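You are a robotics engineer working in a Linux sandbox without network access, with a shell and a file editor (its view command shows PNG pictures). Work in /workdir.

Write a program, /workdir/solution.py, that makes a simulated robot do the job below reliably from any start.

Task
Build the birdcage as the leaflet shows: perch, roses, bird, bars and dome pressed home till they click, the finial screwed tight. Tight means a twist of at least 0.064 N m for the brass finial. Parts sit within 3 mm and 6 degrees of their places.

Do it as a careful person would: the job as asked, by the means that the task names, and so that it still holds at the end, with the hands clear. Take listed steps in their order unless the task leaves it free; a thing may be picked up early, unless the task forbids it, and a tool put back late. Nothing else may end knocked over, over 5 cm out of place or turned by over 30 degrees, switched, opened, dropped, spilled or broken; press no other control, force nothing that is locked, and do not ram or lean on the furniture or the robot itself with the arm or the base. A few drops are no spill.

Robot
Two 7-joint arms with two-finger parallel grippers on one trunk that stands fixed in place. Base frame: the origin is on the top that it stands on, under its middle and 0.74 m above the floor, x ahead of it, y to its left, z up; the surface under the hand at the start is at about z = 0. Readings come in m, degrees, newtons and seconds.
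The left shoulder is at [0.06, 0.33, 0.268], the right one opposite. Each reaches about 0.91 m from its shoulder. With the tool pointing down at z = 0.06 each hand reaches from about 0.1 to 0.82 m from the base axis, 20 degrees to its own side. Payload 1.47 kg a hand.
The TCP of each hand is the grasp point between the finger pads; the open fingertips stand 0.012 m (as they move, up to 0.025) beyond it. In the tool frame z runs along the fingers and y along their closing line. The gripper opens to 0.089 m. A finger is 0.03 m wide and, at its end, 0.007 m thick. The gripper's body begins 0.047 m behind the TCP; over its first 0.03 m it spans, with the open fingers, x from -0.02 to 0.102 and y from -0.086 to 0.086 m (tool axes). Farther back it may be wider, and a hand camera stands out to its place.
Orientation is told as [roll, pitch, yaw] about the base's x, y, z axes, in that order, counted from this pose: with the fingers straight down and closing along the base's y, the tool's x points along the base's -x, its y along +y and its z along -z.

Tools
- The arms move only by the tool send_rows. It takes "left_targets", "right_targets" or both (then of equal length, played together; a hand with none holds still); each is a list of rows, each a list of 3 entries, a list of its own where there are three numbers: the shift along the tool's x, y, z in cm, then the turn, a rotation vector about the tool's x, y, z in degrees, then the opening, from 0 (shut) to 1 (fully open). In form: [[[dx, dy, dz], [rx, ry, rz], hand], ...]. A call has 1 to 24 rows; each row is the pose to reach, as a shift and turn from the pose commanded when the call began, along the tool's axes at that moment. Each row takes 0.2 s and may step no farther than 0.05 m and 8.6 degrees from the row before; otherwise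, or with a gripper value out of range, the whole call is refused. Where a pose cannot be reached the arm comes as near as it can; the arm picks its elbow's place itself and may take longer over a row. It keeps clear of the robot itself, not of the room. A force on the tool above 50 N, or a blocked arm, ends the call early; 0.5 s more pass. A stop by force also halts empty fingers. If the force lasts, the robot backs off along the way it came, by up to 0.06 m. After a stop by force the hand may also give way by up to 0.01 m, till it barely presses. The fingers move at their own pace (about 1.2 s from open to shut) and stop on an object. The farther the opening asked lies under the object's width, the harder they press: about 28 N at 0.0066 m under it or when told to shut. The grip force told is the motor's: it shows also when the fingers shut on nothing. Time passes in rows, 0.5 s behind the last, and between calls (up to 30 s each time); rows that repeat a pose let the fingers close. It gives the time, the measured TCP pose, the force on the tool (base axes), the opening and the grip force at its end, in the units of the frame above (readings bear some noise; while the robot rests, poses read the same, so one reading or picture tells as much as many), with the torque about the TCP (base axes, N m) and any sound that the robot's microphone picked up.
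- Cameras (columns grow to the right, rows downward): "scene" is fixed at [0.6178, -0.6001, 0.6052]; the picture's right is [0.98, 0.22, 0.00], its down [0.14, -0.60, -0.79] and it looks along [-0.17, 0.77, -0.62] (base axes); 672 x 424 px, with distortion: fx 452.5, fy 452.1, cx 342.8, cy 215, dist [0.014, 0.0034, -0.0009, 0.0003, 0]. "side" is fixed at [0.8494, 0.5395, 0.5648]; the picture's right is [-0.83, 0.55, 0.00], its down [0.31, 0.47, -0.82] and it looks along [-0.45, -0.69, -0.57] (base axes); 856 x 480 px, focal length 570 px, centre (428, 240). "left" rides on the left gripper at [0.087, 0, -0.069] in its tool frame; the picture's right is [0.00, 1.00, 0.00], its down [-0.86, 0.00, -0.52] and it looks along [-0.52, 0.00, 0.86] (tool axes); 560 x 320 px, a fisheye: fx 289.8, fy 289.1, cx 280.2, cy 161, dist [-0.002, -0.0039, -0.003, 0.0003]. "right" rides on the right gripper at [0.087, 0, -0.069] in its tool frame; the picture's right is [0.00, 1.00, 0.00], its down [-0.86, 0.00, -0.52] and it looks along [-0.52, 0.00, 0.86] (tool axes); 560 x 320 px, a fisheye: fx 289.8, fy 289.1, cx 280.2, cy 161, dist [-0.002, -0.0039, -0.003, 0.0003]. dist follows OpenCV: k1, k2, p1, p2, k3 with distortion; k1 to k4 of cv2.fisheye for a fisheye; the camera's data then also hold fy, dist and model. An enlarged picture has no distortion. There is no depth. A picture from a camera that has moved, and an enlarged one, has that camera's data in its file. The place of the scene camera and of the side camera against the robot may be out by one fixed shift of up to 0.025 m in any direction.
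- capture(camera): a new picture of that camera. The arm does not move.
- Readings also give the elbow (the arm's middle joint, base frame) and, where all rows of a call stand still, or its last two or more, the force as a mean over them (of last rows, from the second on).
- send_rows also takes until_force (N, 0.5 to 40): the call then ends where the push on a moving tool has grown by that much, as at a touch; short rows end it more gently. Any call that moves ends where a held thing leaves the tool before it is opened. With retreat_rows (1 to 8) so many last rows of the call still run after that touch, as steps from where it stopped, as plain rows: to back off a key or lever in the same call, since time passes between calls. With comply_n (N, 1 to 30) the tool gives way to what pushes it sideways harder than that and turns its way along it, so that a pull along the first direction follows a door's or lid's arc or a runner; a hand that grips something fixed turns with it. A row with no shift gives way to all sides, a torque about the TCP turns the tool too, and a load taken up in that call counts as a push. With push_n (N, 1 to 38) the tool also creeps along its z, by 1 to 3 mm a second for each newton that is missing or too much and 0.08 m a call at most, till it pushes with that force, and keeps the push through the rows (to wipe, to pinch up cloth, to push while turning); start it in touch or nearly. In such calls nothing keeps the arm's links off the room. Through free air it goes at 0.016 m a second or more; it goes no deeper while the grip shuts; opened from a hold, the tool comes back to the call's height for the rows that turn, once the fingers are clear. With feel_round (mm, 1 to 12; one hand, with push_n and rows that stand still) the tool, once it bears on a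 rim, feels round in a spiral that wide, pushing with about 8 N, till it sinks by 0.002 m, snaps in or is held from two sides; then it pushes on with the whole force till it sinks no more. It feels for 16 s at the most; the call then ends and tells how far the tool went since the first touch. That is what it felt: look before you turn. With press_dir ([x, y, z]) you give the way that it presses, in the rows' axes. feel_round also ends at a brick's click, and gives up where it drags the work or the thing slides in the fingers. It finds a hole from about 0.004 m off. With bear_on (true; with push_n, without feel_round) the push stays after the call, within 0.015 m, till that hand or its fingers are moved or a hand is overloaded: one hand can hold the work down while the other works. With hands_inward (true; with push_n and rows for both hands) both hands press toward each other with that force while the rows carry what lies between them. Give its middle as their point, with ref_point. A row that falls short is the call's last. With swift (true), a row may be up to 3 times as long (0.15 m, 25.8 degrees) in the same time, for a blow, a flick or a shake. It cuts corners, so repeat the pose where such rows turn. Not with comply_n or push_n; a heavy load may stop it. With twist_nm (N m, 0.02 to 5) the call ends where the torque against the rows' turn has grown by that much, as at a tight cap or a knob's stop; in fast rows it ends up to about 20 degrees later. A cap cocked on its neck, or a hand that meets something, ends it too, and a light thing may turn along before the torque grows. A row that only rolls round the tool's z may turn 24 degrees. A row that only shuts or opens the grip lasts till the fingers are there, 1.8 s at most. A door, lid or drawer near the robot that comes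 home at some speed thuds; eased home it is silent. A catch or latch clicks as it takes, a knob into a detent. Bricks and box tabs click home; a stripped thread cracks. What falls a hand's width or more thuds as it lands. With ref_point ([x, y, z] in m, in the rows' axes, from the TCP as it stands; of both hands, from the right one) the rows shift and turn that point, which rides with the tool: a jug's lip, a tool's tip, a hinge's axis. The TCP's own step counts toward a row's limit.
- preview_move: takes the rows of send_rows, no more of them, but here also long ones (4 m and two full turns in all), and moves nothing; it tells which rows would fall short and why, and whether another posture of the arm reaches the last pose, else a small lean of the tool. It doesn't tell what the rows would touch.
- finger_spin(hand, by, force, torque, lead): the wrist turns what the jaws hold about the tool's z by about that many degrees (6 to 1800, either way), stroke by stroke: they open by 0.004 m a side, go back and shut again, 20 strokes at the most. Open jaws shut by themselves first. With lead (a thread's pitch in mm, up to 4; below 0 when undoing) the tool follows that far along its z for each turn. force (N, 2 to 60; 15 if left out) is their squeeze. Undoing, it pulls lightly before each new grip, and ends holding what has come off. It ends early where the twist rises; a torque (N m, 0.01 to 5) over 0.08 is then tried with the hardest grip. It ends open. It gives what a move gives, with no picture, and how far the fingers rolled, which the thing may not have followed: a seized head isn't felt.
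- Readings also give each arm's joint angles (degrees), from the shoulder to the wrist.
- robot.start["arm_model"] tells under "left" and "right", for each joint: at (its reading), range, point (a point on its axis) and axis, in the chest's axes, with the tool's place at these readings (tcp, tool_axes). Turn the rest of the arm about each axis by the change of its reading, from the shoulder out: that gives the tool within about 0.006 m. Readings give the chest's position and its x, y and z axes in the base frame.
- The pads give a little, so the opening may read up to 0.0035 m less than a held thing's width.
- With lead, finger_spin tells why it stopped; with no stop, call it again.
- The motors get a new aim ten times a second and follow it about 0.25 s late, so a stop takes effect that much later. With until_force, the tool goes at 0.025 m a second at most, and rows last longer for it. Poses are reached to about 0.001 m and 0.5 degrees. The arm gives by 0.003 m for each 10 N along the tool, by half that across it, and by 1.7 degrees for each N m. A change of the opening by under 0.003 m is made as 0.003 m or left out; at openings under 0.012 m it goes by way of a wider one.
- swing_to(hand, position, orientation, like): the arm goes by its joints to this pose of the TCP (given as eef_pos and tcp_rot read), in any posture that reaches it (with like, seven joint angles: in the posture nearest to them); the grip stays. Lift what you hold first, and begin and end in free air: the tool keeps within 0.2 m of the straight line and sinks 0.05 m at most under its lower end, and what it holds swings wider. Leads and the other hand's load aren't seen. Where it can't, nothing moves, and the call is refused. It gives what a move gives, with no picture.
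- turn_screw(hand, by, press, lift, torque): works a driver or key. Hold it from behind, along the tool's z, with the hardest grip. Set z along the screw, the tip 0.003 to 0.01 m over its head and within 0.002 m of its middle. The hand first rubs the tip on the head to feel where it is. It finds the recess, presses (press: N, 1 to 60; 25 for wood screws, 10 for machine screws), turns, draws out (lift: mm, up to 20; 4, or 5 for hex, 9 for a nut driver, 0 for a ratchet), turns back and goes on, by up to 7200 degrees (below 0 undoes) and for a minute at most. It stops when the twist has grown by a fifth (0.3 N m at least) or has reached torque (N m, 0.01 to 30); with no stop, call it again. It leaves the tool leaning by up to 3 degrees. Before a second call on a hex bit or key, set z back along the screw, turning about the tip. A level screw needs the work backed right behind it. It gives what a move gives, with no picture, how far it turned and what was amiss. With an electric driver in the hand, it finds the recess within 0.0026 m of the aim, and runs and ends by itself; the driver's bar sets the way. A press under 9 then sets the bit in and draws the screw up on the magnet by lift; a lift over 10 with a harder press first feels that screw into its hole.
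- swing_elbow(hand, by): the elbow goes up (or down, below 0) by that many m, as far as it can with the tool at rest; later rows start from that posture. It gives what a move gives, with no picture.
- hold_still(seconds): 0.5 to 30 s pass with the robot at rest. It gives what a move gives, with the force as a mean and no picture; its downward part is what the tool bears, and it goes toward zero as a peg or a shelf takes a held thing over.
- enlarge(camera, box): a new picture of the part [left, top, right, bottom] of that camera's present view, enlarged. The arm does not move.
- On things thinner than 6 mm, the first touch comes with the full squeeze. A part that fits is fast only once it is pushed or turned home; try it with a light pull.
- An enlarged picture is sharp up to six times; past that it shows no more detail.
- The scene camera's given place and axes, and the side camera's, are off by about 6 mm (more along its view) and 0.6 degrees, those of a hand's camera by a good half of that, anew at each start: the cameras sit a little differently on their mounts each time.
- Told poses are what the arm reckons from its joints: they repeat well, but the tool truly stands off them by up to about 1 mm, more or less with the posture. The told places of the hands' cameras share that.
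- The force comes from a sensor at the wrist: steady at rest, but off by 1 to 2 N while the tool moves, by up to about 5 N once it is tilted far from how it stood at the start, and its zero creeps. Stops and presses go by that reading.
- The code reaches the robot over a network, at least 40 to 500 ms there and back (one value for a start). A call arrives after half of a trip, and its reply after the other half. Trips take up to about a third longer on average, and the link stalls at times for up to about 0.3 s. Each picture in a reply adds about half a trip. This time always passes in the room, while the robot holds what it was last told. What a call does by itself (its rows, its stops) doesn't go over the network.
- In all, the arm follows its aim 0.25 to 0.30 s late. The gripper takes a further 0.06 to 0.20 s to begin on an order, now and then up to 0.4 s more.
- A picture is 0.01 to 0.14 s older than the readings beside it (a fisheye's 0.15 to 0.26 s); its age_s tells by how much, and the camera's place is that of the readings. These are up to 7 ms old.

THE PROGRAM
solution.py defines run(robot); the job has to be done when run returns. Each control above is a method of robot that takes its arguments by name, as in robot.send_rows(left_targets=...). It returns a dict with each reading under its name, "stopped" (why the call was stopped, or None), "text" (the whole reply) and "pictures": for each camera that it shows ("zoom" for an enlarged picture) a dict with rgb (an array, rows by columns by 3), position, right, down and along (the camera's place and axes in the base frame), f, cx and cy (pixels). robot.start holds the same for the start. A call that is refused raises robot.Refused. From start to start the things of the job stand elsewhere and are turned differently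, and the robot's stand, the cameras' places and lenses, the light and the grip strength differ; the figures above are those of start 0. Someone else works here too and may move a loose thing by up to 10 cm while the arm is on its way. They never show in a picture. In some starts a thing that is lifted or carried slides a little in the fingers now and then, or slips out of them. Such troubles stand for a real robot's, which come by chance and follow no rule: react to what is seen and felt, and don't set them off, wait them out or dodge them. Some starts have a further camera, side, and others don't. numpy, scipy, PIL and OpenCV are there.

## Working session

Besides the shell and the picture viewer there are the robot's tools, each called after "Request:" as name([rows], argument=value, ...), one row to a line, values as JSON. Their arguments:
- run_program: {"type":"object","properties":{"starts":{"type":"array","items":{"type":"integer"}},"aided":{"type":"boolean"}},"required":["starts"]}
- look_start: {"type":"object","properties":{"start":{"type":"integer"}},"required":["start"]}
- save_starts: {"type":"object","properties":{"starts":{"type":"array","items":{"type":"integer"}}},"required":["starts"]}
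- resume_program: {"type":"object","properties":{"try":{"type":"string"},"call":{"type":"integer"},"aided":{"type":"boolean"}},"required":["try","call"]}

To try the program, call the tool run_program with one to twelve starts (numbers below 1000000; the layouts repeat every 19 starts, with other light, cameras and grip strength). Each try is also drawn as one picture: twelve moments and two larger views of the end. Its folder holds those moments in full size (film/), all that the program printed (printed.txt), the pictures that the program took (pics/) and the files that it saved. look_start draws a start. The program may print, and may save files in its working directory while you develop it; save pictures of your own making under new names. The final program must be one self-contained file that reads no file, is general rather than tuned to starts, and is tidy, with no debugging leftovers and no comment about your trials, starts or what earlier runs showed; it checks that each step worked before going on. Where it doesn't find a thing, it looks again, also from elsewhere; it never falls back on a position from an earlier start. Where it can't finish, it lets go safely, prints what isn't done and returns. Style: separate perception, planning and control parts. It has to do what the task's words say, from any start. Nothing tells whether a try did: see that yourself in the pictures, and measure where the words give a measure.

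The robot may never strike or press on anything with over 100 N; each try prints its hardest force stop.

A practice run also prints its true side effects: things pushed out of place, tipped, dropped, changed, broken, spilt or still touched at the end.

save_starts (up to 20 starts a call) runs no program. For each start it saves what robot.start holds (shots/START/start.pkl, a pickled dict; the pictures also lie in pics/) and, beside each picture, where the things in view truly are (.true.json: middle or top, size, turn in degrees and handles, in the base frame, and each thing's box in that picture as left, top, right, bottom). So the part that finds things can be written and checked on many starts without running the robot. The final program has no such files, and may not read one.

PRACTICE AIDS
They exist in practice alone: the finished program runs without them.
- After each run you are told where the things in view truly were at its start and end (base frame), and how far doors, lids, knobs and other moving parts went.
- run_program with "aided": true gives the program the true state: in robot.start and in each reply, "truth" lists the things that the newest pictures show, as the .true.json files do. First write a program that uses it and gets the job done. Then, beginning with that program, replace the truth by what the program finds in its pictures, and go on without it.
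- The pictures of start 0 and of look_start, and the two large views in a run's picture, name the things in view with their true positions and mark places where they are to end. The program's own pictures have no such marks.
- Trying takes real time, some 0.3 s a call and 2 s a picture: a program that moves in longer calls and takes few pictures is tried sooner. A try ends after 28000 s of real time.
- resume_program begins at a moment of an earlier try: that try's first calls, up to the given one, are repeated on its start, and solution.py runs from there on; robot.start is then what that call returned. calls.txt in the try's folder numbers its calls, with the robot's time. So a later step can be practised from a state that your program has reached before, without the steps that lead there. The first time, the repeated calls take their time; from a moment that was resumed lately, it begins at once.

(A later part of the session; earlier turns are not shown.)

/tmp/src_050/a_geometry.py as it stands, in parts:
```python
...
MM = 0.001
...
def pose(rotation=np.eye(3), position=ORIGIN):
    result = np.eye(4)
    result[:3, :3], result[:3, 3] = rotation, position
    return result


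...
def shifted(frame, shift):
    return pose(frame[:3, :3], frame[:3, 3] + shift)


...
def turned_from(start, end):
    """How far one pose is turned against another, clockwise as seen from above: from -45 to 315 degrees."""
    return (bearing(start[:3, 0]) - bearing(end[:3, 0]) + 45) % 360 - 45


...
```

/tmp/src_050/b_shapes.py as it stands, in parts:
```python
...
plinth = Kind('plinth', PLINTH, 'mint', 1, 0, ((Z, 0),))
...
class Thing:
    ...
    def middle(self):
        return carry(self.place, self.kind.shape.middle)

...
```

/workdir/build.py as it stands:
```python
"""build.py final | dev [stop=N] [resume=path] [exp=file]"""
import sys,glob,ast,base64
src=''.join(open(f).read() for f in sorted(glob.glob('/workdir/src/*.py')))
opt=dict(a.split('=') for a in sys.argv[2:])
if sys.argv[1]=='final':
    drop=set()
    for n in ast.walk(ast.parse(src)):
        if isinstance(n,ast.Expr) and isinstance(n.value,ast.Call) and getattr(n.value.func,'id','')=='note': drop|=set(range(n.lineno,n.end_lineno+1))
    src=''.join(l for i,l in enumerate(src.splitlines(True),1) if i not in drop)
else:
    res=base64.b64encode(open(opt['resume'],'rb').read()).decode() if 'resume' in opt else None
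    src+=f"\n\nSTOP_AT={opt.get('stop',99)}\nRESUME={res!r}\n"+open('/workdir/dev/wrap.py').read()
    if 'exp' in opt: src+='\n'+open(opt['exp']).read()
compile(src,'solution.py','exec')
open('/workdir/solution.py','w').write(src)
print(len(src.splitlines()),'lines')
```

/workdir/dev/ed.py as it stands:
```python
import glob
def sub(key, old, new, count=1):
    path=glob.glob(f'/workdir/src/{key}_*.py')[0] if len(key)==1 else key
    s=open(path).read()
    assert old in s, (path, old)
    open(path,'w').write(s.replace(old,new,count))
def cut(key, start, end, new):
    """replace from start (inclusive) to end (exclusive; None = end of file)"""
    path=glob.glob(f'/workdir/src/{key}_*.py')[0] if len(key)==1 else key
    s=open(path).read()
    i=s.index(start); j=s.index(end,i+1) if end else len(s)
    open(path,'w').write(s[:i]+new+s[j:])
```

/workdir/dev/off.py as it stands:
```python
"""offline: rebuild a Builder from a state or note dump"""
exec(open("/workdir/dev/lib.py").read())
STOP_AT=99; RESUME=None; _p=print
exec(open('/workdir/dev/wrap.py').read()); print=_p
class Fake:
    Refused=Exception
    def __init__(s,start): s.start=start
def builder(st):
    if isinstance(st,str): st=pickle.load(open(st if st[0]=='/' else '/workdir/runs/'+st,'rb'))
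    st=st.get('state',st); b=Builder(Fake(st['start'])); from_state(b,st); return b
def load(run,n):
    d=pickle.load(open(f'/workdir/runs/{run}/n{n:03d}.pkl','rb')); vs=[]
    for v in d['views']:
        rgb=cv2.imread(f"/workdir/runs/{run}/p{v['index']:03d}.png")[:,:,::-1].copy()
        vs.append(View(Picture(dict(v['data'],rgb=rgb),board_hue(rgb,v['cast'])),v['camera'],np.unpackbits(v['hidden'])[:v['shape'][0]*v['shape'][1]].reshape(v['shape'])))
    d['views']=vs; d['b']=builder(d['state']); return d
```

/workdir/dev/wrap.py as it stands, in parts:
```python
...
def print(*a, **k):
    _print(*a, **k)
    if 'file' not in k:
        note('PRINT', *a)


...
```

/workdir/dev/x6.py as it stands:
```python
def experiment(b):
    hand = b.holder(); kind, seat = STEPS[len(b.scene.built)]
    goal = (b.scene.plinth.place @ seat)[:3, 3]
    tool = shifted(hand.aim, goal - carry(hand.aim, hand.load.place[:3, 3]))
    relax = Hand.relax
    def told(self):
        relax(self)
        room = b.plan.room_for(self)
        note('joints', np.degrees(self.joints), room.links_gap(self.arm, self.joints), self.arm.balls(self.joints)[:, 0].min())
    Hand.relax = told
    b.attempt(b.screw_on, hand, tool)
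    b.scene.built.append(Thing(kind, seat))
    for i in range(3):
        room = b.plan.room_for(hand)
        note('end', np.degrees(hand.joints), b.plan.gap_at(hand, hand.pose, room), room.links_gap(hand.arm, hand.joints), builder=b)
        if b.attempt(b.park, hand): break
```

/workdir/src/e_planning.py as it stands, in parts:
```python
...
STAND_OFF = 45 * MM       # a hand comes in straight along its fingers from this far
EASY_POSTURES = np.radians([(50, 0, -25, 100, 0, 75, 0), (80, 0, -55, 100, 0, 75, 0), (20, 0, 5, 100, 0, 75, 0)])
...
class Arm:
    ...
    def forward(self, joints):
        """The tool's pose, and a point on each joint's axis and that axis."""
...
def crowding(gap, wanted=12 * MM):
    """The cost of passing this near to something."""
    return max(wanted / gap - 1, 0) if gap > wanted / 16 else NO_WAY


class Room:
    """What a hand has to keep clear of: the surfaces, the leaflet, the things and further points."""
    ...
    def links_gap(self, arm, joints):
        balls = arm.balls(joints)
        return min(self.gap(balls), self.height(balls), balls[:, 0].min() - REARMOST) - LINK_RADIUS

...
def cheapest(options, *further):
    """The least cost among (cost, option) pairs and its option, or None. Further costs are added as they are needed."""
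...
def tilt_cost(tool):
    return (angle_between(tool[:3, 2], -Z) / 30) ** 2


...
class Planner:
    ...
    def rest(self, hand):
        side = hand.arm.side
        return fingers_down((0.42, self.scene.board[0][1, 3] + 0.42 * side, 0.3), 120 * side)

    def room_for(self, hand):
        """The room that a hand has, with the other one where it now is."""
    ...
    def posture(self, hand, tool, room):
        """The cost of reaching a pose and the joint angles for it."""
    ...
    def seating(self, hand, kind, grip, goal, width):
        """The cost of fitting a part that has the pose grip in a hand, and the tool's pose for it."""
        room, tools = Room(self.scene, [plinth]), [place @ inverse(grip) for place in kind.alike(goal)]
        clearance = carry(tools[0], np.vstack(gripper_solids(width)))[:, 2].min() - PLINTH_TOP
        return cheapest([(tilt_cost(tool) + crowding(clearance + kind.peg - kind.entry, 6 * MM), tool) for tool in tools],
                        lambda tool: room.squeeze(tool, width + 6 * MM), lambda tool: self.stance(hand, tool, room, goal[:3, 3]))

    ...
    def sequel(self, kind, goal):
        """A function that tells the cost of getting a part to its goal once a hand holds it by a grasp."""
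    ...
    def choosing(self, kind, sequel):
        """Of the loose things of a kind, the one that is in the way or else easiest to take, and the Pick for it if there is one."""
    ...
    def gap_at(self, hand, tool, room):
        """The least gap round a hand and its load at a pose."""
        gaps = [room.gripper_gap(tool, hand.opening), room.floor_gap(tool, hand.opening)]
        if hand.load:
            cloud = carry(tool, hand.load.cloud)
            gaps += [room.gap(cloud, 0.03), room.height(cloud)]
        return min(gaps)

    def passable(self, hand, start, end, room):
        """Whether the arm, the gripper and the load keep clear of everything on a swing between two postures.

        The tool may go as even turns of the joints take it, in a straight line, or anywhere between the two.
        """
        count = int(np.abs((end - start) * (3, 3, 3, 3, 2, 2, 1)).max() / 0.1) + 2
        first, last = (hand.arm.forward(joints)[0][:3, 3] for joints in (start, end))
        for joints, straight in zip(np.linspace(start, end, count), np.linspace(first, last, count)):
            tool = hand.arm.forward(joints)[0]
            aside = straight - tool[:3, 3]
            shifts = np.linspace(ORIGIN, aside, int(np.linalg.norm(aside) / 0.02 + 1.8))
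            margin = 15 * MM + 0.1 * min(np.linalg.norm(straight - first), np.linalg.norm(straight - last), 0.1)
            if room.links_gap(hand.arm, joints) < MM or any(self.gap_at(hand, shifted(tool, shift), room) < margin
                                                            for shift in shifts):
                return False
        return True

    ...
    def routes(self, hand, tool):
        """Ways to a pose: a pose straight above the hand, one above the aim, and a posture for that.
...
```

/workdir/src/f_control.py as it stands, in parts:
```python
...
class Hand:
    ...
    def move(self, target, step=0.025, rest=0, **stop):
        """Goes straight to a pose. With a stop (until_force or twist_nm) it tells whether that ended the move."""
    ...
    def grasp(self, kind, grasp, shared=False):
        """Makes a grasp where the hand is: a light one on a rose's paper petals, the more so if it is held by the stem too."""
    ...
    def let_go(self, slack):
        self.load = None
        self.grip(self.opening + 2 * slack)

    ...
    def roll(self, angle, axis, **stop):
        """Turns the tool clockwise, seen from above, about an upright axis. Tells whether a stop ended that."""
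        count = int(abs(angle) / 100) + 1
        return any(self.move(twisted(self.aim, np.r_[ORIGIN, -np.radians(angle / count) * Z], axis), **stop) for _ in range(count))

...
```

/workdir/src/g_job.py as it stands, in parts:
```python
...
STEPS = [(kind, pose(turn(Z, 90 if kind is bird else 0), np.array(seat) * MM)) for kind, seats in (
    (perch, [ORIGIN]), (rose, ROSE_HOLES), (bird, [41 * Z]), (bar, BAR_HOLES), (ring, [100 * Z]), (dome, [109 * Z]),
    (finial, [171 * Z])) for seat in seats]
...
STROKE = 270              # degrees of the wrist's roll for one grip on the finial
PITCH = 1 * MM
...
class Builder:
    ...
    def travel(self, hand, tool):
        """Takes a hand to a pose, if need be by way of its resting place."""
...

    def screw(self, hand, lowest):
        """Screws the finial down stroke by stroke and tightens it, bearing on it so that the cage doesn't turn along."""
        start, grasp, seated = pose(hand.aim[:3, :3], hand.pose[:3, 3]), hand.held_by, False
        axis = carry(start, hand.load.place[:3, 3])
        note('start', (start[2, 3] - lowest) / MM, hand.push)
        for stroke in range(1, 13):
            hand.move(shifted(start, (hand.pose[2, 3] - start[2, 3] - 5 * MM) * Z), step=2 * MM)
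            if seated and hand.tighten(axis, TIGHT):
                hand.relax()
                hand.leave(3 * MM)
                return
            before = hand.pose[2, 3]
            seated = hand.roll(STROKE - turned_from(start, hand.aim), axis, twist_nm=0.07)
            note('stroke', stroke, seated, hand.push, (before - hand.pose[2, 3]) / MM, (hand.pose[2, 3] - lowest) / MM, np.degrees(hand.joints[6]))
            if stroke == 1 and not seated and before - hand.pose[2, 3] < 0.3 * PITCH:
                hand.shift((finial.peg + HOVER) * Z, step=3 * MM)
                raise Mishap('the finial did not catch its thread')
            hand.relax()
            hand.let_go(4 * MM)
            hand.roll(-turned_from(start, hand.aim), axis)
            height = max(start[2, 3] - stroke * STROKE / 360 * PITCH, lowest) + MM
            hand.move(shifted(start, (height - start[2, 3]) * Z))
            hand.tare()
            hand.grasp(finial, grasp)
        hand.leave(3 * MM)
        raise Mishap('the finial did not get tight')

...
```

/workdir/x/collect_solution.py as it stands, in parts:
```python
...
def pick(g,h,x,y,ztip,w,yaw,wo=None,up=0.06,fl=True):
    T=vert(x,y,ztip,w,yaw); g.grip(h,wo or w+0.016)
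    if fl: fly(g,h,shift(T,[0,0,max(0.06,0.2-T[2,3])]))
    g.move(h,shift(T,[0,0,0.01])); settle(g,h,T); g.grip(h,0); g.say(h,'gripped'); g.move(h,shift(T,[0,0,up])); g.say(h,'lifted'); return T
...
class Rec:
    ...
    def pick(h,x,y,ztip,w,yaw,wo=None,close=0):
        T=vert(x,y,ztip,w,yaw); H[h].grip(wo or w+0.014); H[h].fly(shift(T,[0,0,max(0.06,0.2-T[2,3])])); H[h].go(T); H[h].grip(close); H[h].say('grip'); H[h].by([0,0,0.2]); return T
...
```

View /workdir/v/a.png

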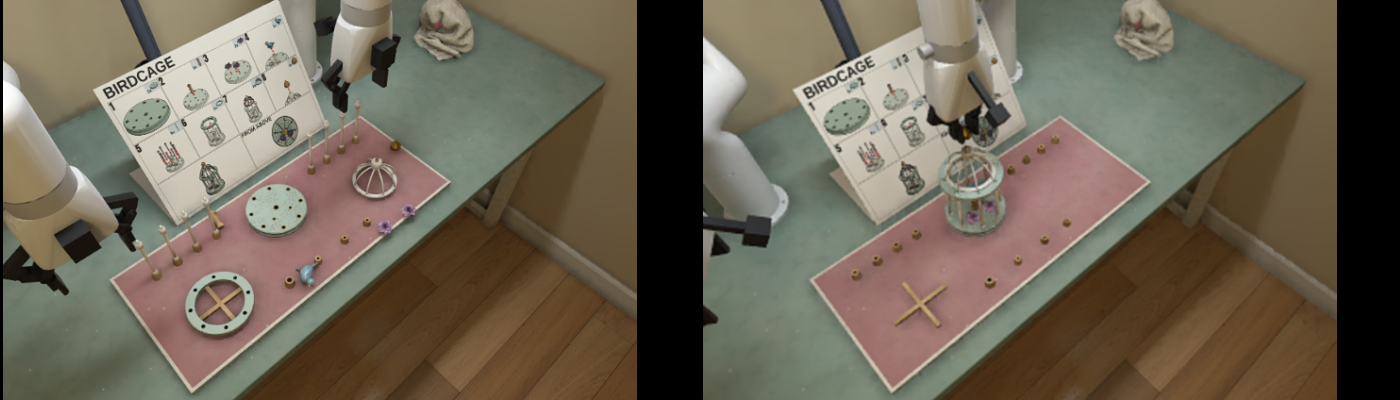

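```bash
cd /workdir && PYTHONPATH=dev python3 - <<'EOF'
from ed import *
sub('e','''        return cheapest([(tilt_cost(tool) + crowding(clearance + kind.peg - kind.entry, 6 * MM), tool) for tool in tools],
''','''        cost = crowding(clearance + kind.peg - kind.entry, 6 * MM)
        if kind is finial:        # while the wrist rolls to and fro, the shoulder creeps round to the last of the easy postures
            cost += 8 * (room.links_gap(hand.arm, EASY_POSTURES[-1]) < 6 * MM)
        return cheapest([(cost + tilt_cost(tool), tool) for tool in tools],
''')
sub('e','''        first, last = (hand.arm.forward(joints)[0][:3, 3] for joints in (start, end))
''','''        first, last = (hand.arm.forward(joints)[0][:3, 3] for joints in (start, end))
        least = min(room.links_gap(hand.arm, start) - MM, MM)
''')
sub('e','''            if room.links_gap(hand.arm, joints) < MM or any(self.gap_at(hand, shifted(tool, shift), room) < margin
                                                            for shift in shifts):''','''            if room.links_gap(hand.arm, joints) < least or any(self.gap_at(hand, shifted(tool, shift), room) < margin
                                                               for shift in shifts):''')
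EOF
python3 build.py dev
python3 - <<'EOF'
exec(open("/workdir/dev/off.py").read())
b=builder('053_start166/state_1034.pkl'); h=b.hands[0]; print('routes',len(list(b.plan.routes(h,b.plan.rest(h)))))
import re
for r in ['042_start%d'%n for n in range(145,157)]+['050_start%d'%n for n in range(157,169)]:
    L=open(f'/workdir/runs/{r}/log.txt').read(); c=re.findall(r'^ *(\d+) .* step 14',L,re.M)[-1]
    b=builder(f'{r}/state_{int(c):04d}.pkl'); room=Room(b.scene,[plinth])
    kind,seat=STEPS[14]; th,pick=b.plan.choosing(kind,b.plan.sequel(kind,b.scene.plinth.place@seat))
    print(r,[round(room.links_gap(h.arm,EASY_POSTURES[-1])/MM) for h in b.hands], th and th.middle.round(2), pick and (pick.hand.name,pick.grasp.fits,np.degrees(b.plan.posture(pick.hand,pick.tool,room)[1]).round()))
EOF
grep -B4 -A3 "no way to its aim" runs/036_start135/log.txt runs/042_start155/log.txt runs/042_start147/log.txt | tr -s ' ' | cut -c18-170
```

```text
2485 lines
routes 8
042_start145 [13, 14] [0.31 0.28 0.02] ('left', True, array([ 38., -19., -33., 171., -23.,  27.,  -2.]))
042_start146 [8, 10] [0.27 0.29 0.01] ('right', True, array([74., 50., -3., 77.,  3., 54., 56.]))
042_start147 [-10, 45] [0.42 0.31 0.02] ('left', True, array([ 44.,   3., -41., 151.,   4.,  27., -16.]))
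042_start148 [25, 8] [0.27 0.27 0.01] ('right', True, array([74., 46., -3., 83.,  3., 51., 68.]))
042_start149 [40, -12] [0.46 0.47 0.01] ('left', True, array([ 35.,  24., -52., 136.,  34.,  34., -14.]))
042_start150 [40, 7] [0.3  0.27 0.02] ('left', True, array([ 37., -23., -31., 174., -25.,  28.,   1.]))
042_start151 [21, -5] [0.53 0.26 0.02] ('left', True, array([ 39.,  22., -30., 126.,  19.,  36.,  -5.]))
042_start152 [9, 8] [ 0.55 -0.26  0.02] ('right', False, array([ 35.,  34., -30., 106.,  19.,  56., -19.]))
042_start153 [39, -5] [0.45 0.34 0.01] ('left', False, array([ 39.,  10., -35., 146., -19.,  28., -70.]))
042_start154 [23, 9] [0.46 0.35 0.01] ('left', True, array([ 37.,  14., -38., 142.,  18.,  28.,  73.]))
042_start155 [11, 9] [0.51 0.35 0.01] ('left', True, array([ 35.,  22., -37., 131.,  24.,  33.,  56.]))
042_start156 [8, 21] [0.35 0.32 0.02] ('left', True, array([ 39., -13., -41., 165., -19.,  26.,   0.]))
050_start157 [27, 4] [0.33 0.36 0.01] ('left', False, array([ 31., -13., -36., 167., -36.,  29., -71.]))
050_start158 [24, -4] [0.48 0.31 0.02] ('left', True, array([ 40.,  14., -37., 139.,  16.,  31.,  -6.]))
050_start159 [11, 18] [0.48 0.29 0.02] ('left', True, array([ 41.,  15., -35., 138.,  16.,  31.,  -5.]))
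050_start160 [10, 1] [0.44 0.34 0.01] ('left', False, array([ 38.,  10., -35., 146., -20.,  27., -71.]))
050_start161 [11, 6] [0.26 0.3  0.01] ('right', True, array([ 90.,  56., -28.,  72.,  27.,  59.,  44.]))
050_start162 [19, 12] [0.54 0.38 0.01] ('left', True, array([ 31.,  28., -37., 124.,  28.,  37., -11.]))
050_start163 [1, 10] [0.52 0.19 0.02] ('left', False, array([  40.,   25.,  -28.,  119.,   25.,   45., -124.]))
050_start164 [13, 14] [0.31 0.28 0.02] ('left', True, array([ 38., -19., -33., 171., -23.,  27.,  -3.]))
050_start165 [11, 11] [0.27 0.29 0.02] ('left', False, array([ 47.,   0., -50., 155.,  18.,  55.,   8.]))
050_start166 [-10, 44] [0.42 0.31 0.02] ('left', True, array([ 44.,   3., -40., 151.,   4.,  27., -17.]))
050_start167 [25, 8] [0.27 0.27 0.01] ('right', True, array([74., 46., -3., 83.,  3., 51., 69.]))
050_start168 [40, -11] [0.46 0.48 0.01] ('left', True, array([ 35.,  23., -52., 136.,  34.,  34., -15.]))
/log.txt- 924 1466.2 131 route left [0.4632 0.0136 0.1516] [0.42 0.42 0.3 ] [0.42 0.42 0.3 ] [ 37. -29. -41. 125. -19. 79. -56.]
/log.txt- 926 1471.2 131 route left [0.42 0.42 0.3 ] [0.4958 0.0205 0.0889] [0.4958 0.0205 0.0889] [ 49. 31. -20. 99. 22. 65. 32.]
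/log.txt- 929 1475.2 131 inspect bar True 0.8325 [0.4632 0.0133 0.0288] [-0.9417 -0.2192 0.2553] [067]
/log.txt- 933 1482.2 131 grasp 0 0.006 27.1 [-0.1 0.1 -0.2]
/log.txt: 935 1486.1 131 PRINT The left hand has no way to its aim.
/log.txt- 935 1486.1 132 way out left [ 22.39 -38.78 4.48]
/log.txt- 936 1489.4 132 step 11
/log.txt- 936 1489.4 132 route left [ 0.5164 -0.0187 0.1388] [0.4587 0.0575 0.3126] [0.4587 0.0575 0.2676] [ 52. -11. -27. 121. 28. 58. -78.]

/log.txt- 305 635.5 203 route left [0.4942 0.2919 0.0858] [0.42 0.42 0.345] [0.42 0.42 0.3 ] [ 38. -29. -39. 118. -18. 86. -56.]
/log.txt- 306 635.5 203 refused swing_to was refused: it found no way there; nothing moved
/log.txt- 306 635.5 204 route left [0.4942 0.2919 0.0858] [0.42 0.42 0.3 ] [0.42 0.42 0.3 ] [ 37. -29. -41. 125. -19. 79. -56.]
/log.txt- 307 635.5 204 refused swing_to was refused: it found no way there; nothing moved
/log.txt: 307 635.5 204 PRINT The left hand has no way to its aim.
/log.txt- 307 635.5 204 way out left [-44.78 0. 4.48]
/log.txt- 308 642.8 204 step 2
/log.txt- 308 642.8 204 route left [0.4493 0.2918 0.1351] [0.384 0.1497 0.2631] [0.384 0.1497 0.2631] [ 50. -34. -32. 144. 15. 54. -77.]

/log.txt-1015 1633.8 115 tighten [0.02, -0.05, 0.12] [-0.9 0.9 8. ] [0.3803 0.0002 0.2299]
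/log.txt-1016 1634.6 115 tighten [0.03, 0.02, 0.12] [-0.7 1.1 8.6] [0.3804 0.0001 0.2298]
/log.txt-1017 1635.4 115 tighten [-0.03, -0.07, 0.14] [-0.5 0.4 6.3] [ 0.3804 -0. 0.2296]
/log.txt-1018 1636.3 116 tighten [-0.02, 0.02, 0.13] [-0.3 0.6 6.5] [ 0.3804 -0. 0.2294]
/log.txt:1021 1640.7 116 PRINT The left hand has no way to its aim.
/log.txt-1021 1640.7 116 way out left [-22.39 -38.78 4.48]
/log.txt-1022 1644.0 116 PRINT The birdcage is built.
/log.txt-1022 1644.0 116 PRINT built 15 time 1644 cpu 116 MB 406
```

```bash
cd /workdir && PYTHONPATH=dev python3 - <<'EOF'
from ed import *
sub('e','''        cost = crowding(clearance + kind.peg - kind.entry, 6 * MM)
        if kind is finial:        # while the wrist rolls to and fro, the shoulder creeps round to the last of the easy postures
            cost += 8 * (room.links_gap(hand.arm, EASY_POSTURES[-1]) < 6 * MM)
        return cheapest([(cost + tilt_cost(tool), tool) for tool in tools],
''','''        return cheapest([(tilt_cost(tool) + crowding(clearance + kind.peg - kind.entry, 6 * MM), tool) for tool in tools],
''')
sub('g','''            hand.let_go(4 * MM)
            hand.roll(-turned_from(start, hand.aim), axis)
            height = max(start[2, 3] - stroke * STROKE / 360 * PITCH, lowest) + MM
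            hand.move(shifted(start, (height - start[2, 3]) * Z))
''','''            hand.let_go(4 * MM)
            self.wind_back(hand, start, axis)
            height = max(start[2, 3] - stroke * STROKE / 360 * PITCH, lowest) + MM
            hand.move(shifted(start, (height - start[2, 3]) * Z), step=8 * MM)
''')
sub('g','''    def screw(self, hand, lowest):
''','''    def wind_back(self, hand, start, axis):
        """Rolls the open hand back to a pose. The arm creeps meanwhile, so before it nears anything it is set anew."""
        if self.plan.room_for(hand).links_gap(hand.arm, hand.joints) > 15 * MM:
            hand.roll(-turned_from(start, hand.aim), axis)
        else:
            hand.shift(2 * STAND_OFF * Z, step=0.01)
            self.travel(hand, shifted(start, 2 * STAND_OFF * Z))

    def screw(self, hand, lowest):
''')
EOF
grep -n "def turned_from" -A6 src/a_geometry.py
python3 build.py dev resume=runs/050_start166/state_0930.pkl exp=dev/x6.py
```

```text
90:def turned_from(start, end):
91-    """How far one pose is turned against another, clockwise as seen from above: from -45 to 315 degrees."""
92-    return (bearing(start[:3, 0]) - bearing(end[:3, 0]) + 45) % 360 - 45
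93-
94-
95-def between(start, end, share):
96-    return twisted(start, twist_to(start, end) * share, start[:3, 3])
2507 lines
```

Request:
resume_program(try="050_start166", call=930)

```text
start 166: the program ran to its end; ended at 1665 s after 103 calls; force stops 0; side effects: none; picture: runs/054_start166/film.png
truly, at the start (base frame, m): green cage ring middle [0.475, -0.205, 0.024], turned 90.0 degrees; turned perch middle [0.314, -0.105, 0.019], turned 82.0 degrees; china bluebird middle [0.532, -0.05, 0.022], turned 122.0 degrees; mauve paper rose middle [0.565, 0.195, 0.022], turned 89.0 degrees; mauve paper rose middle [0.562, 0.131, 0.022], turned 153.0 degrees; cage bar middle [0.345, -0.125, 0.076], turned 90.0 degrees; cage bar middle [0.345, -0.17, 0.076], turned 90.0 degrees; cage bar middle [0.345, -0.215, 0.076], turned 90.0 degrees; cage bar middle [0.345, -0.26, 0.076], turned 90.0 degrees; cage bar middle [0.345, 0.125, 0.076], turned 90.0 degrees; cage bar middle [0.345, 0.17, 0.076], turned 90.0 degrees; cage bar middle [0.345, 0.215, 0.076], turned 90.0 degrees; cage bar middle [0.345, 0.26, 0.076], turned 90.0 degrees; wire dome middle [0.46, 0.205, 0.05], turned 90.0 degrees; brass finial middle [0.421, 0.312, 0.025], turned 34.0 degrees; green cage plinth middle [0.38, 0.0, 0.02], turned 90.0 degrees
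truly, at the end (base frame, m): green cage ring middle [0.379, -0.002, 0.133], turned 177.0 degrees; turned perch middle [0.38, -0.002, 0.043], turned 96.0 degrees; china bluebird middle [0.38, 0.001, 0.079], turned 88.0 degrees; mauve paper rose middle [0.401, 0.018, 0.03], turned 145.0 degrees; mauve paper rose middle [0.399, -0.024, 0.03], turned 103.0 degrees; cage bar middle [0.427, -0.024, 0.077], turned 12.0 degrees; cage bar middle [0.331, -0.02, 0.077], turned 115.0 degrees; cage bar middle [0.428, 0.016, 0.077], turned -150.0 degrees; cage bar middle [0.332, 0.02, 0.077], turned -4.0 degrees; cage bar middle [0.358, -0.049, 0.077], turned -167.0 degrees; cage bar middle [0.401, 0.045, 0.077], turned 20.0 degrees; cage bar middle [0.362, 0.047, 0.077], turned 105.0 degrees; cage bar middle [0.397, -0.051, 0.077], turned 122.0 degrees; wire dome middle [0.379, -0.002, 0.169], turned -48.0 degrees; brass finial middle [0.379, -0.002, 0.213], turned 136.0 degrees
built 15 time 1665 cpu 2 MB 123
```

```bash
cd /workdir && W=170 ./L 054_start166; grep route runs/054_start166/log.txt
```

```text
 0 0.0 1 limits (-1, -1) (-1, -1) (-1, -1) 4.12.0
 934 1423.3 1 start 6.929 [0. 0.6 0.8]
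 938 1435.5 1 stroke 1 False [-0.7 1. 6.6] 1 5.929 -135.4
 939 1436.8 1 joints [ 54.6 -2.1 -8.4 118.5 -0.5 63.3 -135.4] 0.03581 -0.009488
 945 1451.2 1 grasp 0 0.0235 28.4 [0.1 0.1 0.2]
 949 1463.3 1 stroke 2 False [-1.2 0. 6.3] 1.2 6.429 -135.8
 950 1464.6 1 joints [ 43.9 -2. 2.3 118.3 0. 63.6 -135.7] 0.02224 0.0008596
 956 1479.2 1 grasp 0 0.024 27.9 [ 0.5 -0.4 0.5]
 960 1491.3 1 stroke 3 False [-1.2 -0.8 6.8] 0.7 6.129 -136.1
 961 1492.6 1 joints [ 37. -2. 9.1 118.3 0.3 63.7 -136.1] 0.01315 0.008645
 966 1507.3 1 grasp 0 0.0235 28 [0.2 0. 0.4]
 970 1519.5 1 stroke 4 False [-1.4 0.2 6.6] 0.9 4.329 -135.7
 971 1520.7 1 joints [ 48. -1.9 -1.7 118.5 -0.2 63.3 -135.6] 0.02752 -0.003369
 977 1535.6 1 grasp 0 0.024 27.6 [-0.2 -0.1 2.2]
 981 1548.1 1 stroke 5 False [-0.3 0. 6.5] 1 4.929 -135.7
 982 1549.3 1 joints [ 39.8 -1.9 6.4 118.4 0.2 63.5 -135.8] 0.01687 0.00539
 988 1563.8 1 grasp 0 0.0235 27.8 [0.4 0. 0.3]
 992 1576.3 1 stroke 6 False [-0.4 0.4 6.9] 0.9 3.529 -135.9
 993 1577.6 1 joints [ 34.1 -1.9 11.9 118.6 0.4 63.2 -135.9] 0.009266 0.01215
 998 1591.9 1 grasp 0 0.024 28 [0.3 0.2 0.4]
1002 1604.0 2 stroke 7 False [-0.4 1.1 5.9] 1 2.229 -135.5
1003 1605.2 2 joints [ 45.5 -1.8 0.7 118.8 0. 63. -135.5] 0.02431 -0.0008277
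1009 1619.5 2 grasp 0 0.0235 28.6 [ 0.4 -0.2 0. ]
1013 1631.8 2 send_rows stopped in row 15 (left hand): the torque grew by the amount asked; the commanded pose is now the measured one [] 
1013 1631.8 2 stroke 8 True [ 0.1 -0.4 0.7] 1 1.729 -129.2
1013 1631.8 2 joints [ 37.9 -1.8 8.2 118.7 0.3 63. -129.2] 0.01435 0.007585
1018 1646.3 2 grasp 0 0.024 28.1 [ 0.4 -0.2 0. ]
1020 1648.4 2 tighten [-0.03, -0.14, 0.09] [-1.1 1.3 7.8] [ 0.3801 -0.0004 0.2293]
1021 1649.2 2 tighten [-0.08, -0.07, 0.1] [-1.2 1.7 8.4] [ 0.3802 -0.0005 0.2292]
1022 1650.1 2 tighten [0.01, -0.04, 0.09] [-0.6 0.9 7.5] [ 0.3802 -0.0005 0.2291]
1023 1651.0 2 tighten [-0.03, -0.09, 0.07] [-0.6 0.7 7.3] [ 0.3802 -0.0009 0.2288]
1024 1651.8 2 tighten [0.0, -0.08, 0.01] [-0.8 0.8 7.4] [ 0.3803 -0.001 0.2286]
1025 1652.6 2 tighten [-0.01, -0.13, 0.03] [-0.3 0.2 5.7] [ 0.3803 -0.001 0.2284]
1026 1653.5 2 tighten [-0.06, -0.09, 0.09] [-0.1 0.3 6.1] [ 0.3804 -0.0011 0.2283]
1027 1654.4 2 tighten [0.01, -0.03, 0.1] [-0.1 0.2 6.1] [ 0.3804 -0.001 0.2283]
1028 1655.2 2 tighten [0.02, -0.08, 0.14] [-0.4 0.3 6.2] [ 0.3804 -0.0012 0.2283]
1029 1656.1 2 tighten [0.01, -0.06, 0.18] [0. 0. 5.7] [ 0.3802 -0.0006 0.2281]
1030 1657.1 2 joints [ 50.6 -2. -4.6 119.4 -0.2 62.1 109.4] 0.03081 -0.005884
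1032 1660.4 2 end [ 50.2 -3.9 -4.1 113.8 -0.3 69.4 109.5] 0.02679 0.03031
1033 1664.6 2 PRINT built 15 time 1665 cpu 2 MB 123
 963 1496.6     1 route left [ 0.3785 -0.002   0.3238] [ 0.3792 -0.0003  0.3246] [ 0.3792 -0.0003  0.3246] [ 61.  -4. -14. 106.  -1.  78. 135.]
 995 1581.3     1 route left [ 0.3788 -0.002   0.3212] [ 0.3792 -0.0003  0.3246] [ 0.3792 -0.0003  0.3246] [ 61.  -4. -14. 106.  -1.  78. 135.]
1015 1635.7     2 route left [ 0.3783 -0.0021  0.3194] [ 0.3792 -0.0003  0.3246] [ 0.3792 -0.0003  0.3246] [ 61.  -4. -14. 106.  -1.  78. 135.]
1032 1660.4     2 route left [ 0.3799 -0.0003  0.2731] [0.42 0.42 0.3 ] [0.42 0.42 0.3 ] [ 37. -29. -41. 125. -19.  79. -56.]
```

```bash
cd /workdir && python3 build.py dev resume=runs/050_start163/state_0267.pkl stop=3
```

```text
2490 lines
```

Request:
resume_program(try="050_start163", call=267)

```text
start 163: the program ran to its end; ended at 636 s after 76 calls; force stops 0; side effects: none; picture: runs/055_start163/film.png
truly, at the start (base frame, m): green cage ring middle [0.475, -0.205, 0.024], turned 90.0 degrees; turned perch middle [0.264, -0.098, 0.008], turned -8.0 degrees; china bluebird middle [0.541, 0.19, 0.021], turned 91.0 degrees; mauve paper rose middle [0.553, 0.056, 0.022], turned -163.0 degrees; mauve paper rose middle [0.385, 0.098, 0.022], turned -106.0 degrees; cage bar middle [0.345, -0.125, 0.076], turned 90.0 degrees; cage bar middle [0.345, -0.17, 0.076], turned 90.0 degrees; cage bar middle [0.345, -0.215, 0.076], turned 90.0 degrees; cage bar middle [0.345, -0.26, 0.076], turned 90.0 degrees; cage bar middle [0.345, 0.125, 0.076], turned 90.0 degrees; cage bar middle [0.345, 0.17, 0.076], turned 90.0 degrees; cage bar middle [0.345, 0.215, 0.076], turned 90.0 degrees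; cage bar middle [0.345, 0.26, 0.076], turned 90.0 degrees; wire dome middle [0.46, 0.205, 0.05], turned 90.0 degrees; brass finial middle [0.547, 0.259, 0.025], turned 11.0 degrees; green cage plinth middle [0.38, 0.0, 0.02], turned 90.0 degrees
truly, at the end (base frame, m): green cage ring middle [0.475, -0.205, 0.024], turned 90.0 degrees; turned perch middle [0.379, 0.0, 0.043], turned -171.0 degrees; china bluebird middle [0.541, 0.19, 0.021], turned 91.0 degrees; mauve paper rose middle [0.4, -0.022, 0.03], turned 154.0 degrees; mauve paper rose middle [0.4, 0.02, 0.03], turned 139.0 degrees; cage bar middle [0.345, -0.125, 0.076], turned 90.0 degrees; cage bar middle [0.345, -0.17, 0.076], turned 90.0 degrees; cage bar middle [0.345, -0.215, 0.076], turned 90.0 degrees; cage bar middle [0.345, -0.26, 0.076], turned 90.0 degrees; cage bar middle [0.345, 0.125, 0.076], turned 90.0 degrees; cage bar middle [0.345, 0.17, 0.076], turned 90.0 degrees; cage bar middle [0.345, 0.215, 0.076], turned 90.0 degrees; cage bar middle [0.345, 0.26, 0.076], turned 90.0 degrees; wire dome middle [0.46, 0.205, 0.05], turned 90.0 degrees; brass finial middle [0.547, 0.259, 0.025], turned 11.0 degrees; green cage plinth middle [0.379, 0.0, 0.02], turned 90.0 degrees
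built 3 time 636 cpu 57 MB 218
```

```bash
cd /workdir && W=170 ./L 055_start163
```

```text
 0 0.0 1 limits (-1, -1) (-1, -1) (-1, -1) 4.12.0
 267 0.0 1 step 2
 271 502.5 44 inspect rose True 0.7091 [ 0.4121 -0.1022 0.023 ] [-0.3221 0.4198 -0.8486] [001]
 275 510.6 44 inspect rose True 0.7091 [ 0.4133 -0.1022 0.023 ] [-0.4582 0.2646 -0.8486] [002]
 275 510.6 45 pick right 34 False [ 0.4267 -0.1099 0.0476] [-0.4582 0.2646 -0.8486] 0.0158
 279 516.3 45 inspect rose True 0.7091 [ 0.4136 -0.1021 0.023 ] [-0.4582 0.2646 -0.8486] [003]
 283 523.8 45 grasp 0 0.004 25.5 [0.1 0.1 0.1]
 283 523.8 45 withdrawal [ 20.62 -11.9 38.19] 0
 290 543.7 54 handover 0.7997 [ 0.7443 0.9359 -0.014 0. 0. 0. ] [004]
 294 551.4 54 grasp 0.027 0.0324 16.7 [-0.6 1.7 -1.2]
 311 582.0 55 gauge rose 0.96506274 [ 0.65 -0.22 -0.46 -4.14 -0.75 0.05] [ 0.0022 -0.0004 0.0079 -0. 0. 0. ] [005]
 319 595.1 57 sight 0.9636785 [-0.4692 0.5141 0.2656 -0.0294 -0.0666 -0.0823] [006]
 319 595.1 57 ready
 321 600.5 57 peck [0. 0. 0.] 6.25 [-0.2 -0.2 0.2] [-0.13 0.06 2.75]
 322 601.7 57 press [-0.3 -0.2 2.3] [ 0.2 -0.2 0. -0.1367 -0.0361 -0.0015]
 323 602.8 57 press [ 0. -0.5 3.8] [ 0.1 -0.1 -0.1 -0.2735 -0.0722 -0.0028]
 324 603.9 57 press [-1. 0.4 6. ] [ 0.1 -0.1 -0.2 -0.3238 -0.1587 -0.0042]
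 325 605.1 57 press [-0.5 -0.3 7.6] [ 0.2 -0.2 -0.1 -0.1729 0.1006 -0. ]
 326 606.2 57 press [ 0. -0.9 8.3] [ 0. -0.2 -0.2 -0.1148 -0.396 -0.0066]
 327 607.4 57 press [-0.9 0.1 10.8] [ 0.1 -0.2 -0.2 -0.1509 -0.2593 -0.0047]
 328 608.5 57 press [ 0.7 0. 11.5] [ 0. -0.2 -0.3 -0.2511 -0.4323 0.0922]
 329 609.7 57 press [ 1. -1. 12.7] [ 0.2 -0.1 -0.3 -0.3961 0.1144 0.0988]
 330 610.8 57 press [ 0.1 0. 15.4] [ 0.1 -0.3 -0.2 0.0364 -0.1367 0.1984]
 331 612.7 57 pressed False [-0.23 0.16 2.75]
 340 632.2 57 press [ 0.1 -0.2 4. ] [ 0. 0.1 -0.2 -0.0716 -0.0698 0. ]
 341 633.4 57 send_rows None ['heard: snap'] 
 341 633.4 57 press [-0.2 0. 4.4] [-0.2 0.4 -1.6 -0.07 -0.07 0. ]
 342 634.3 57 tamped True [-0.2506 0.4319 -0.1525]
 343 636.1 57 step 3
 343 636.1 57 PRINT built 3 time 636 cpu 57 MB 218
```

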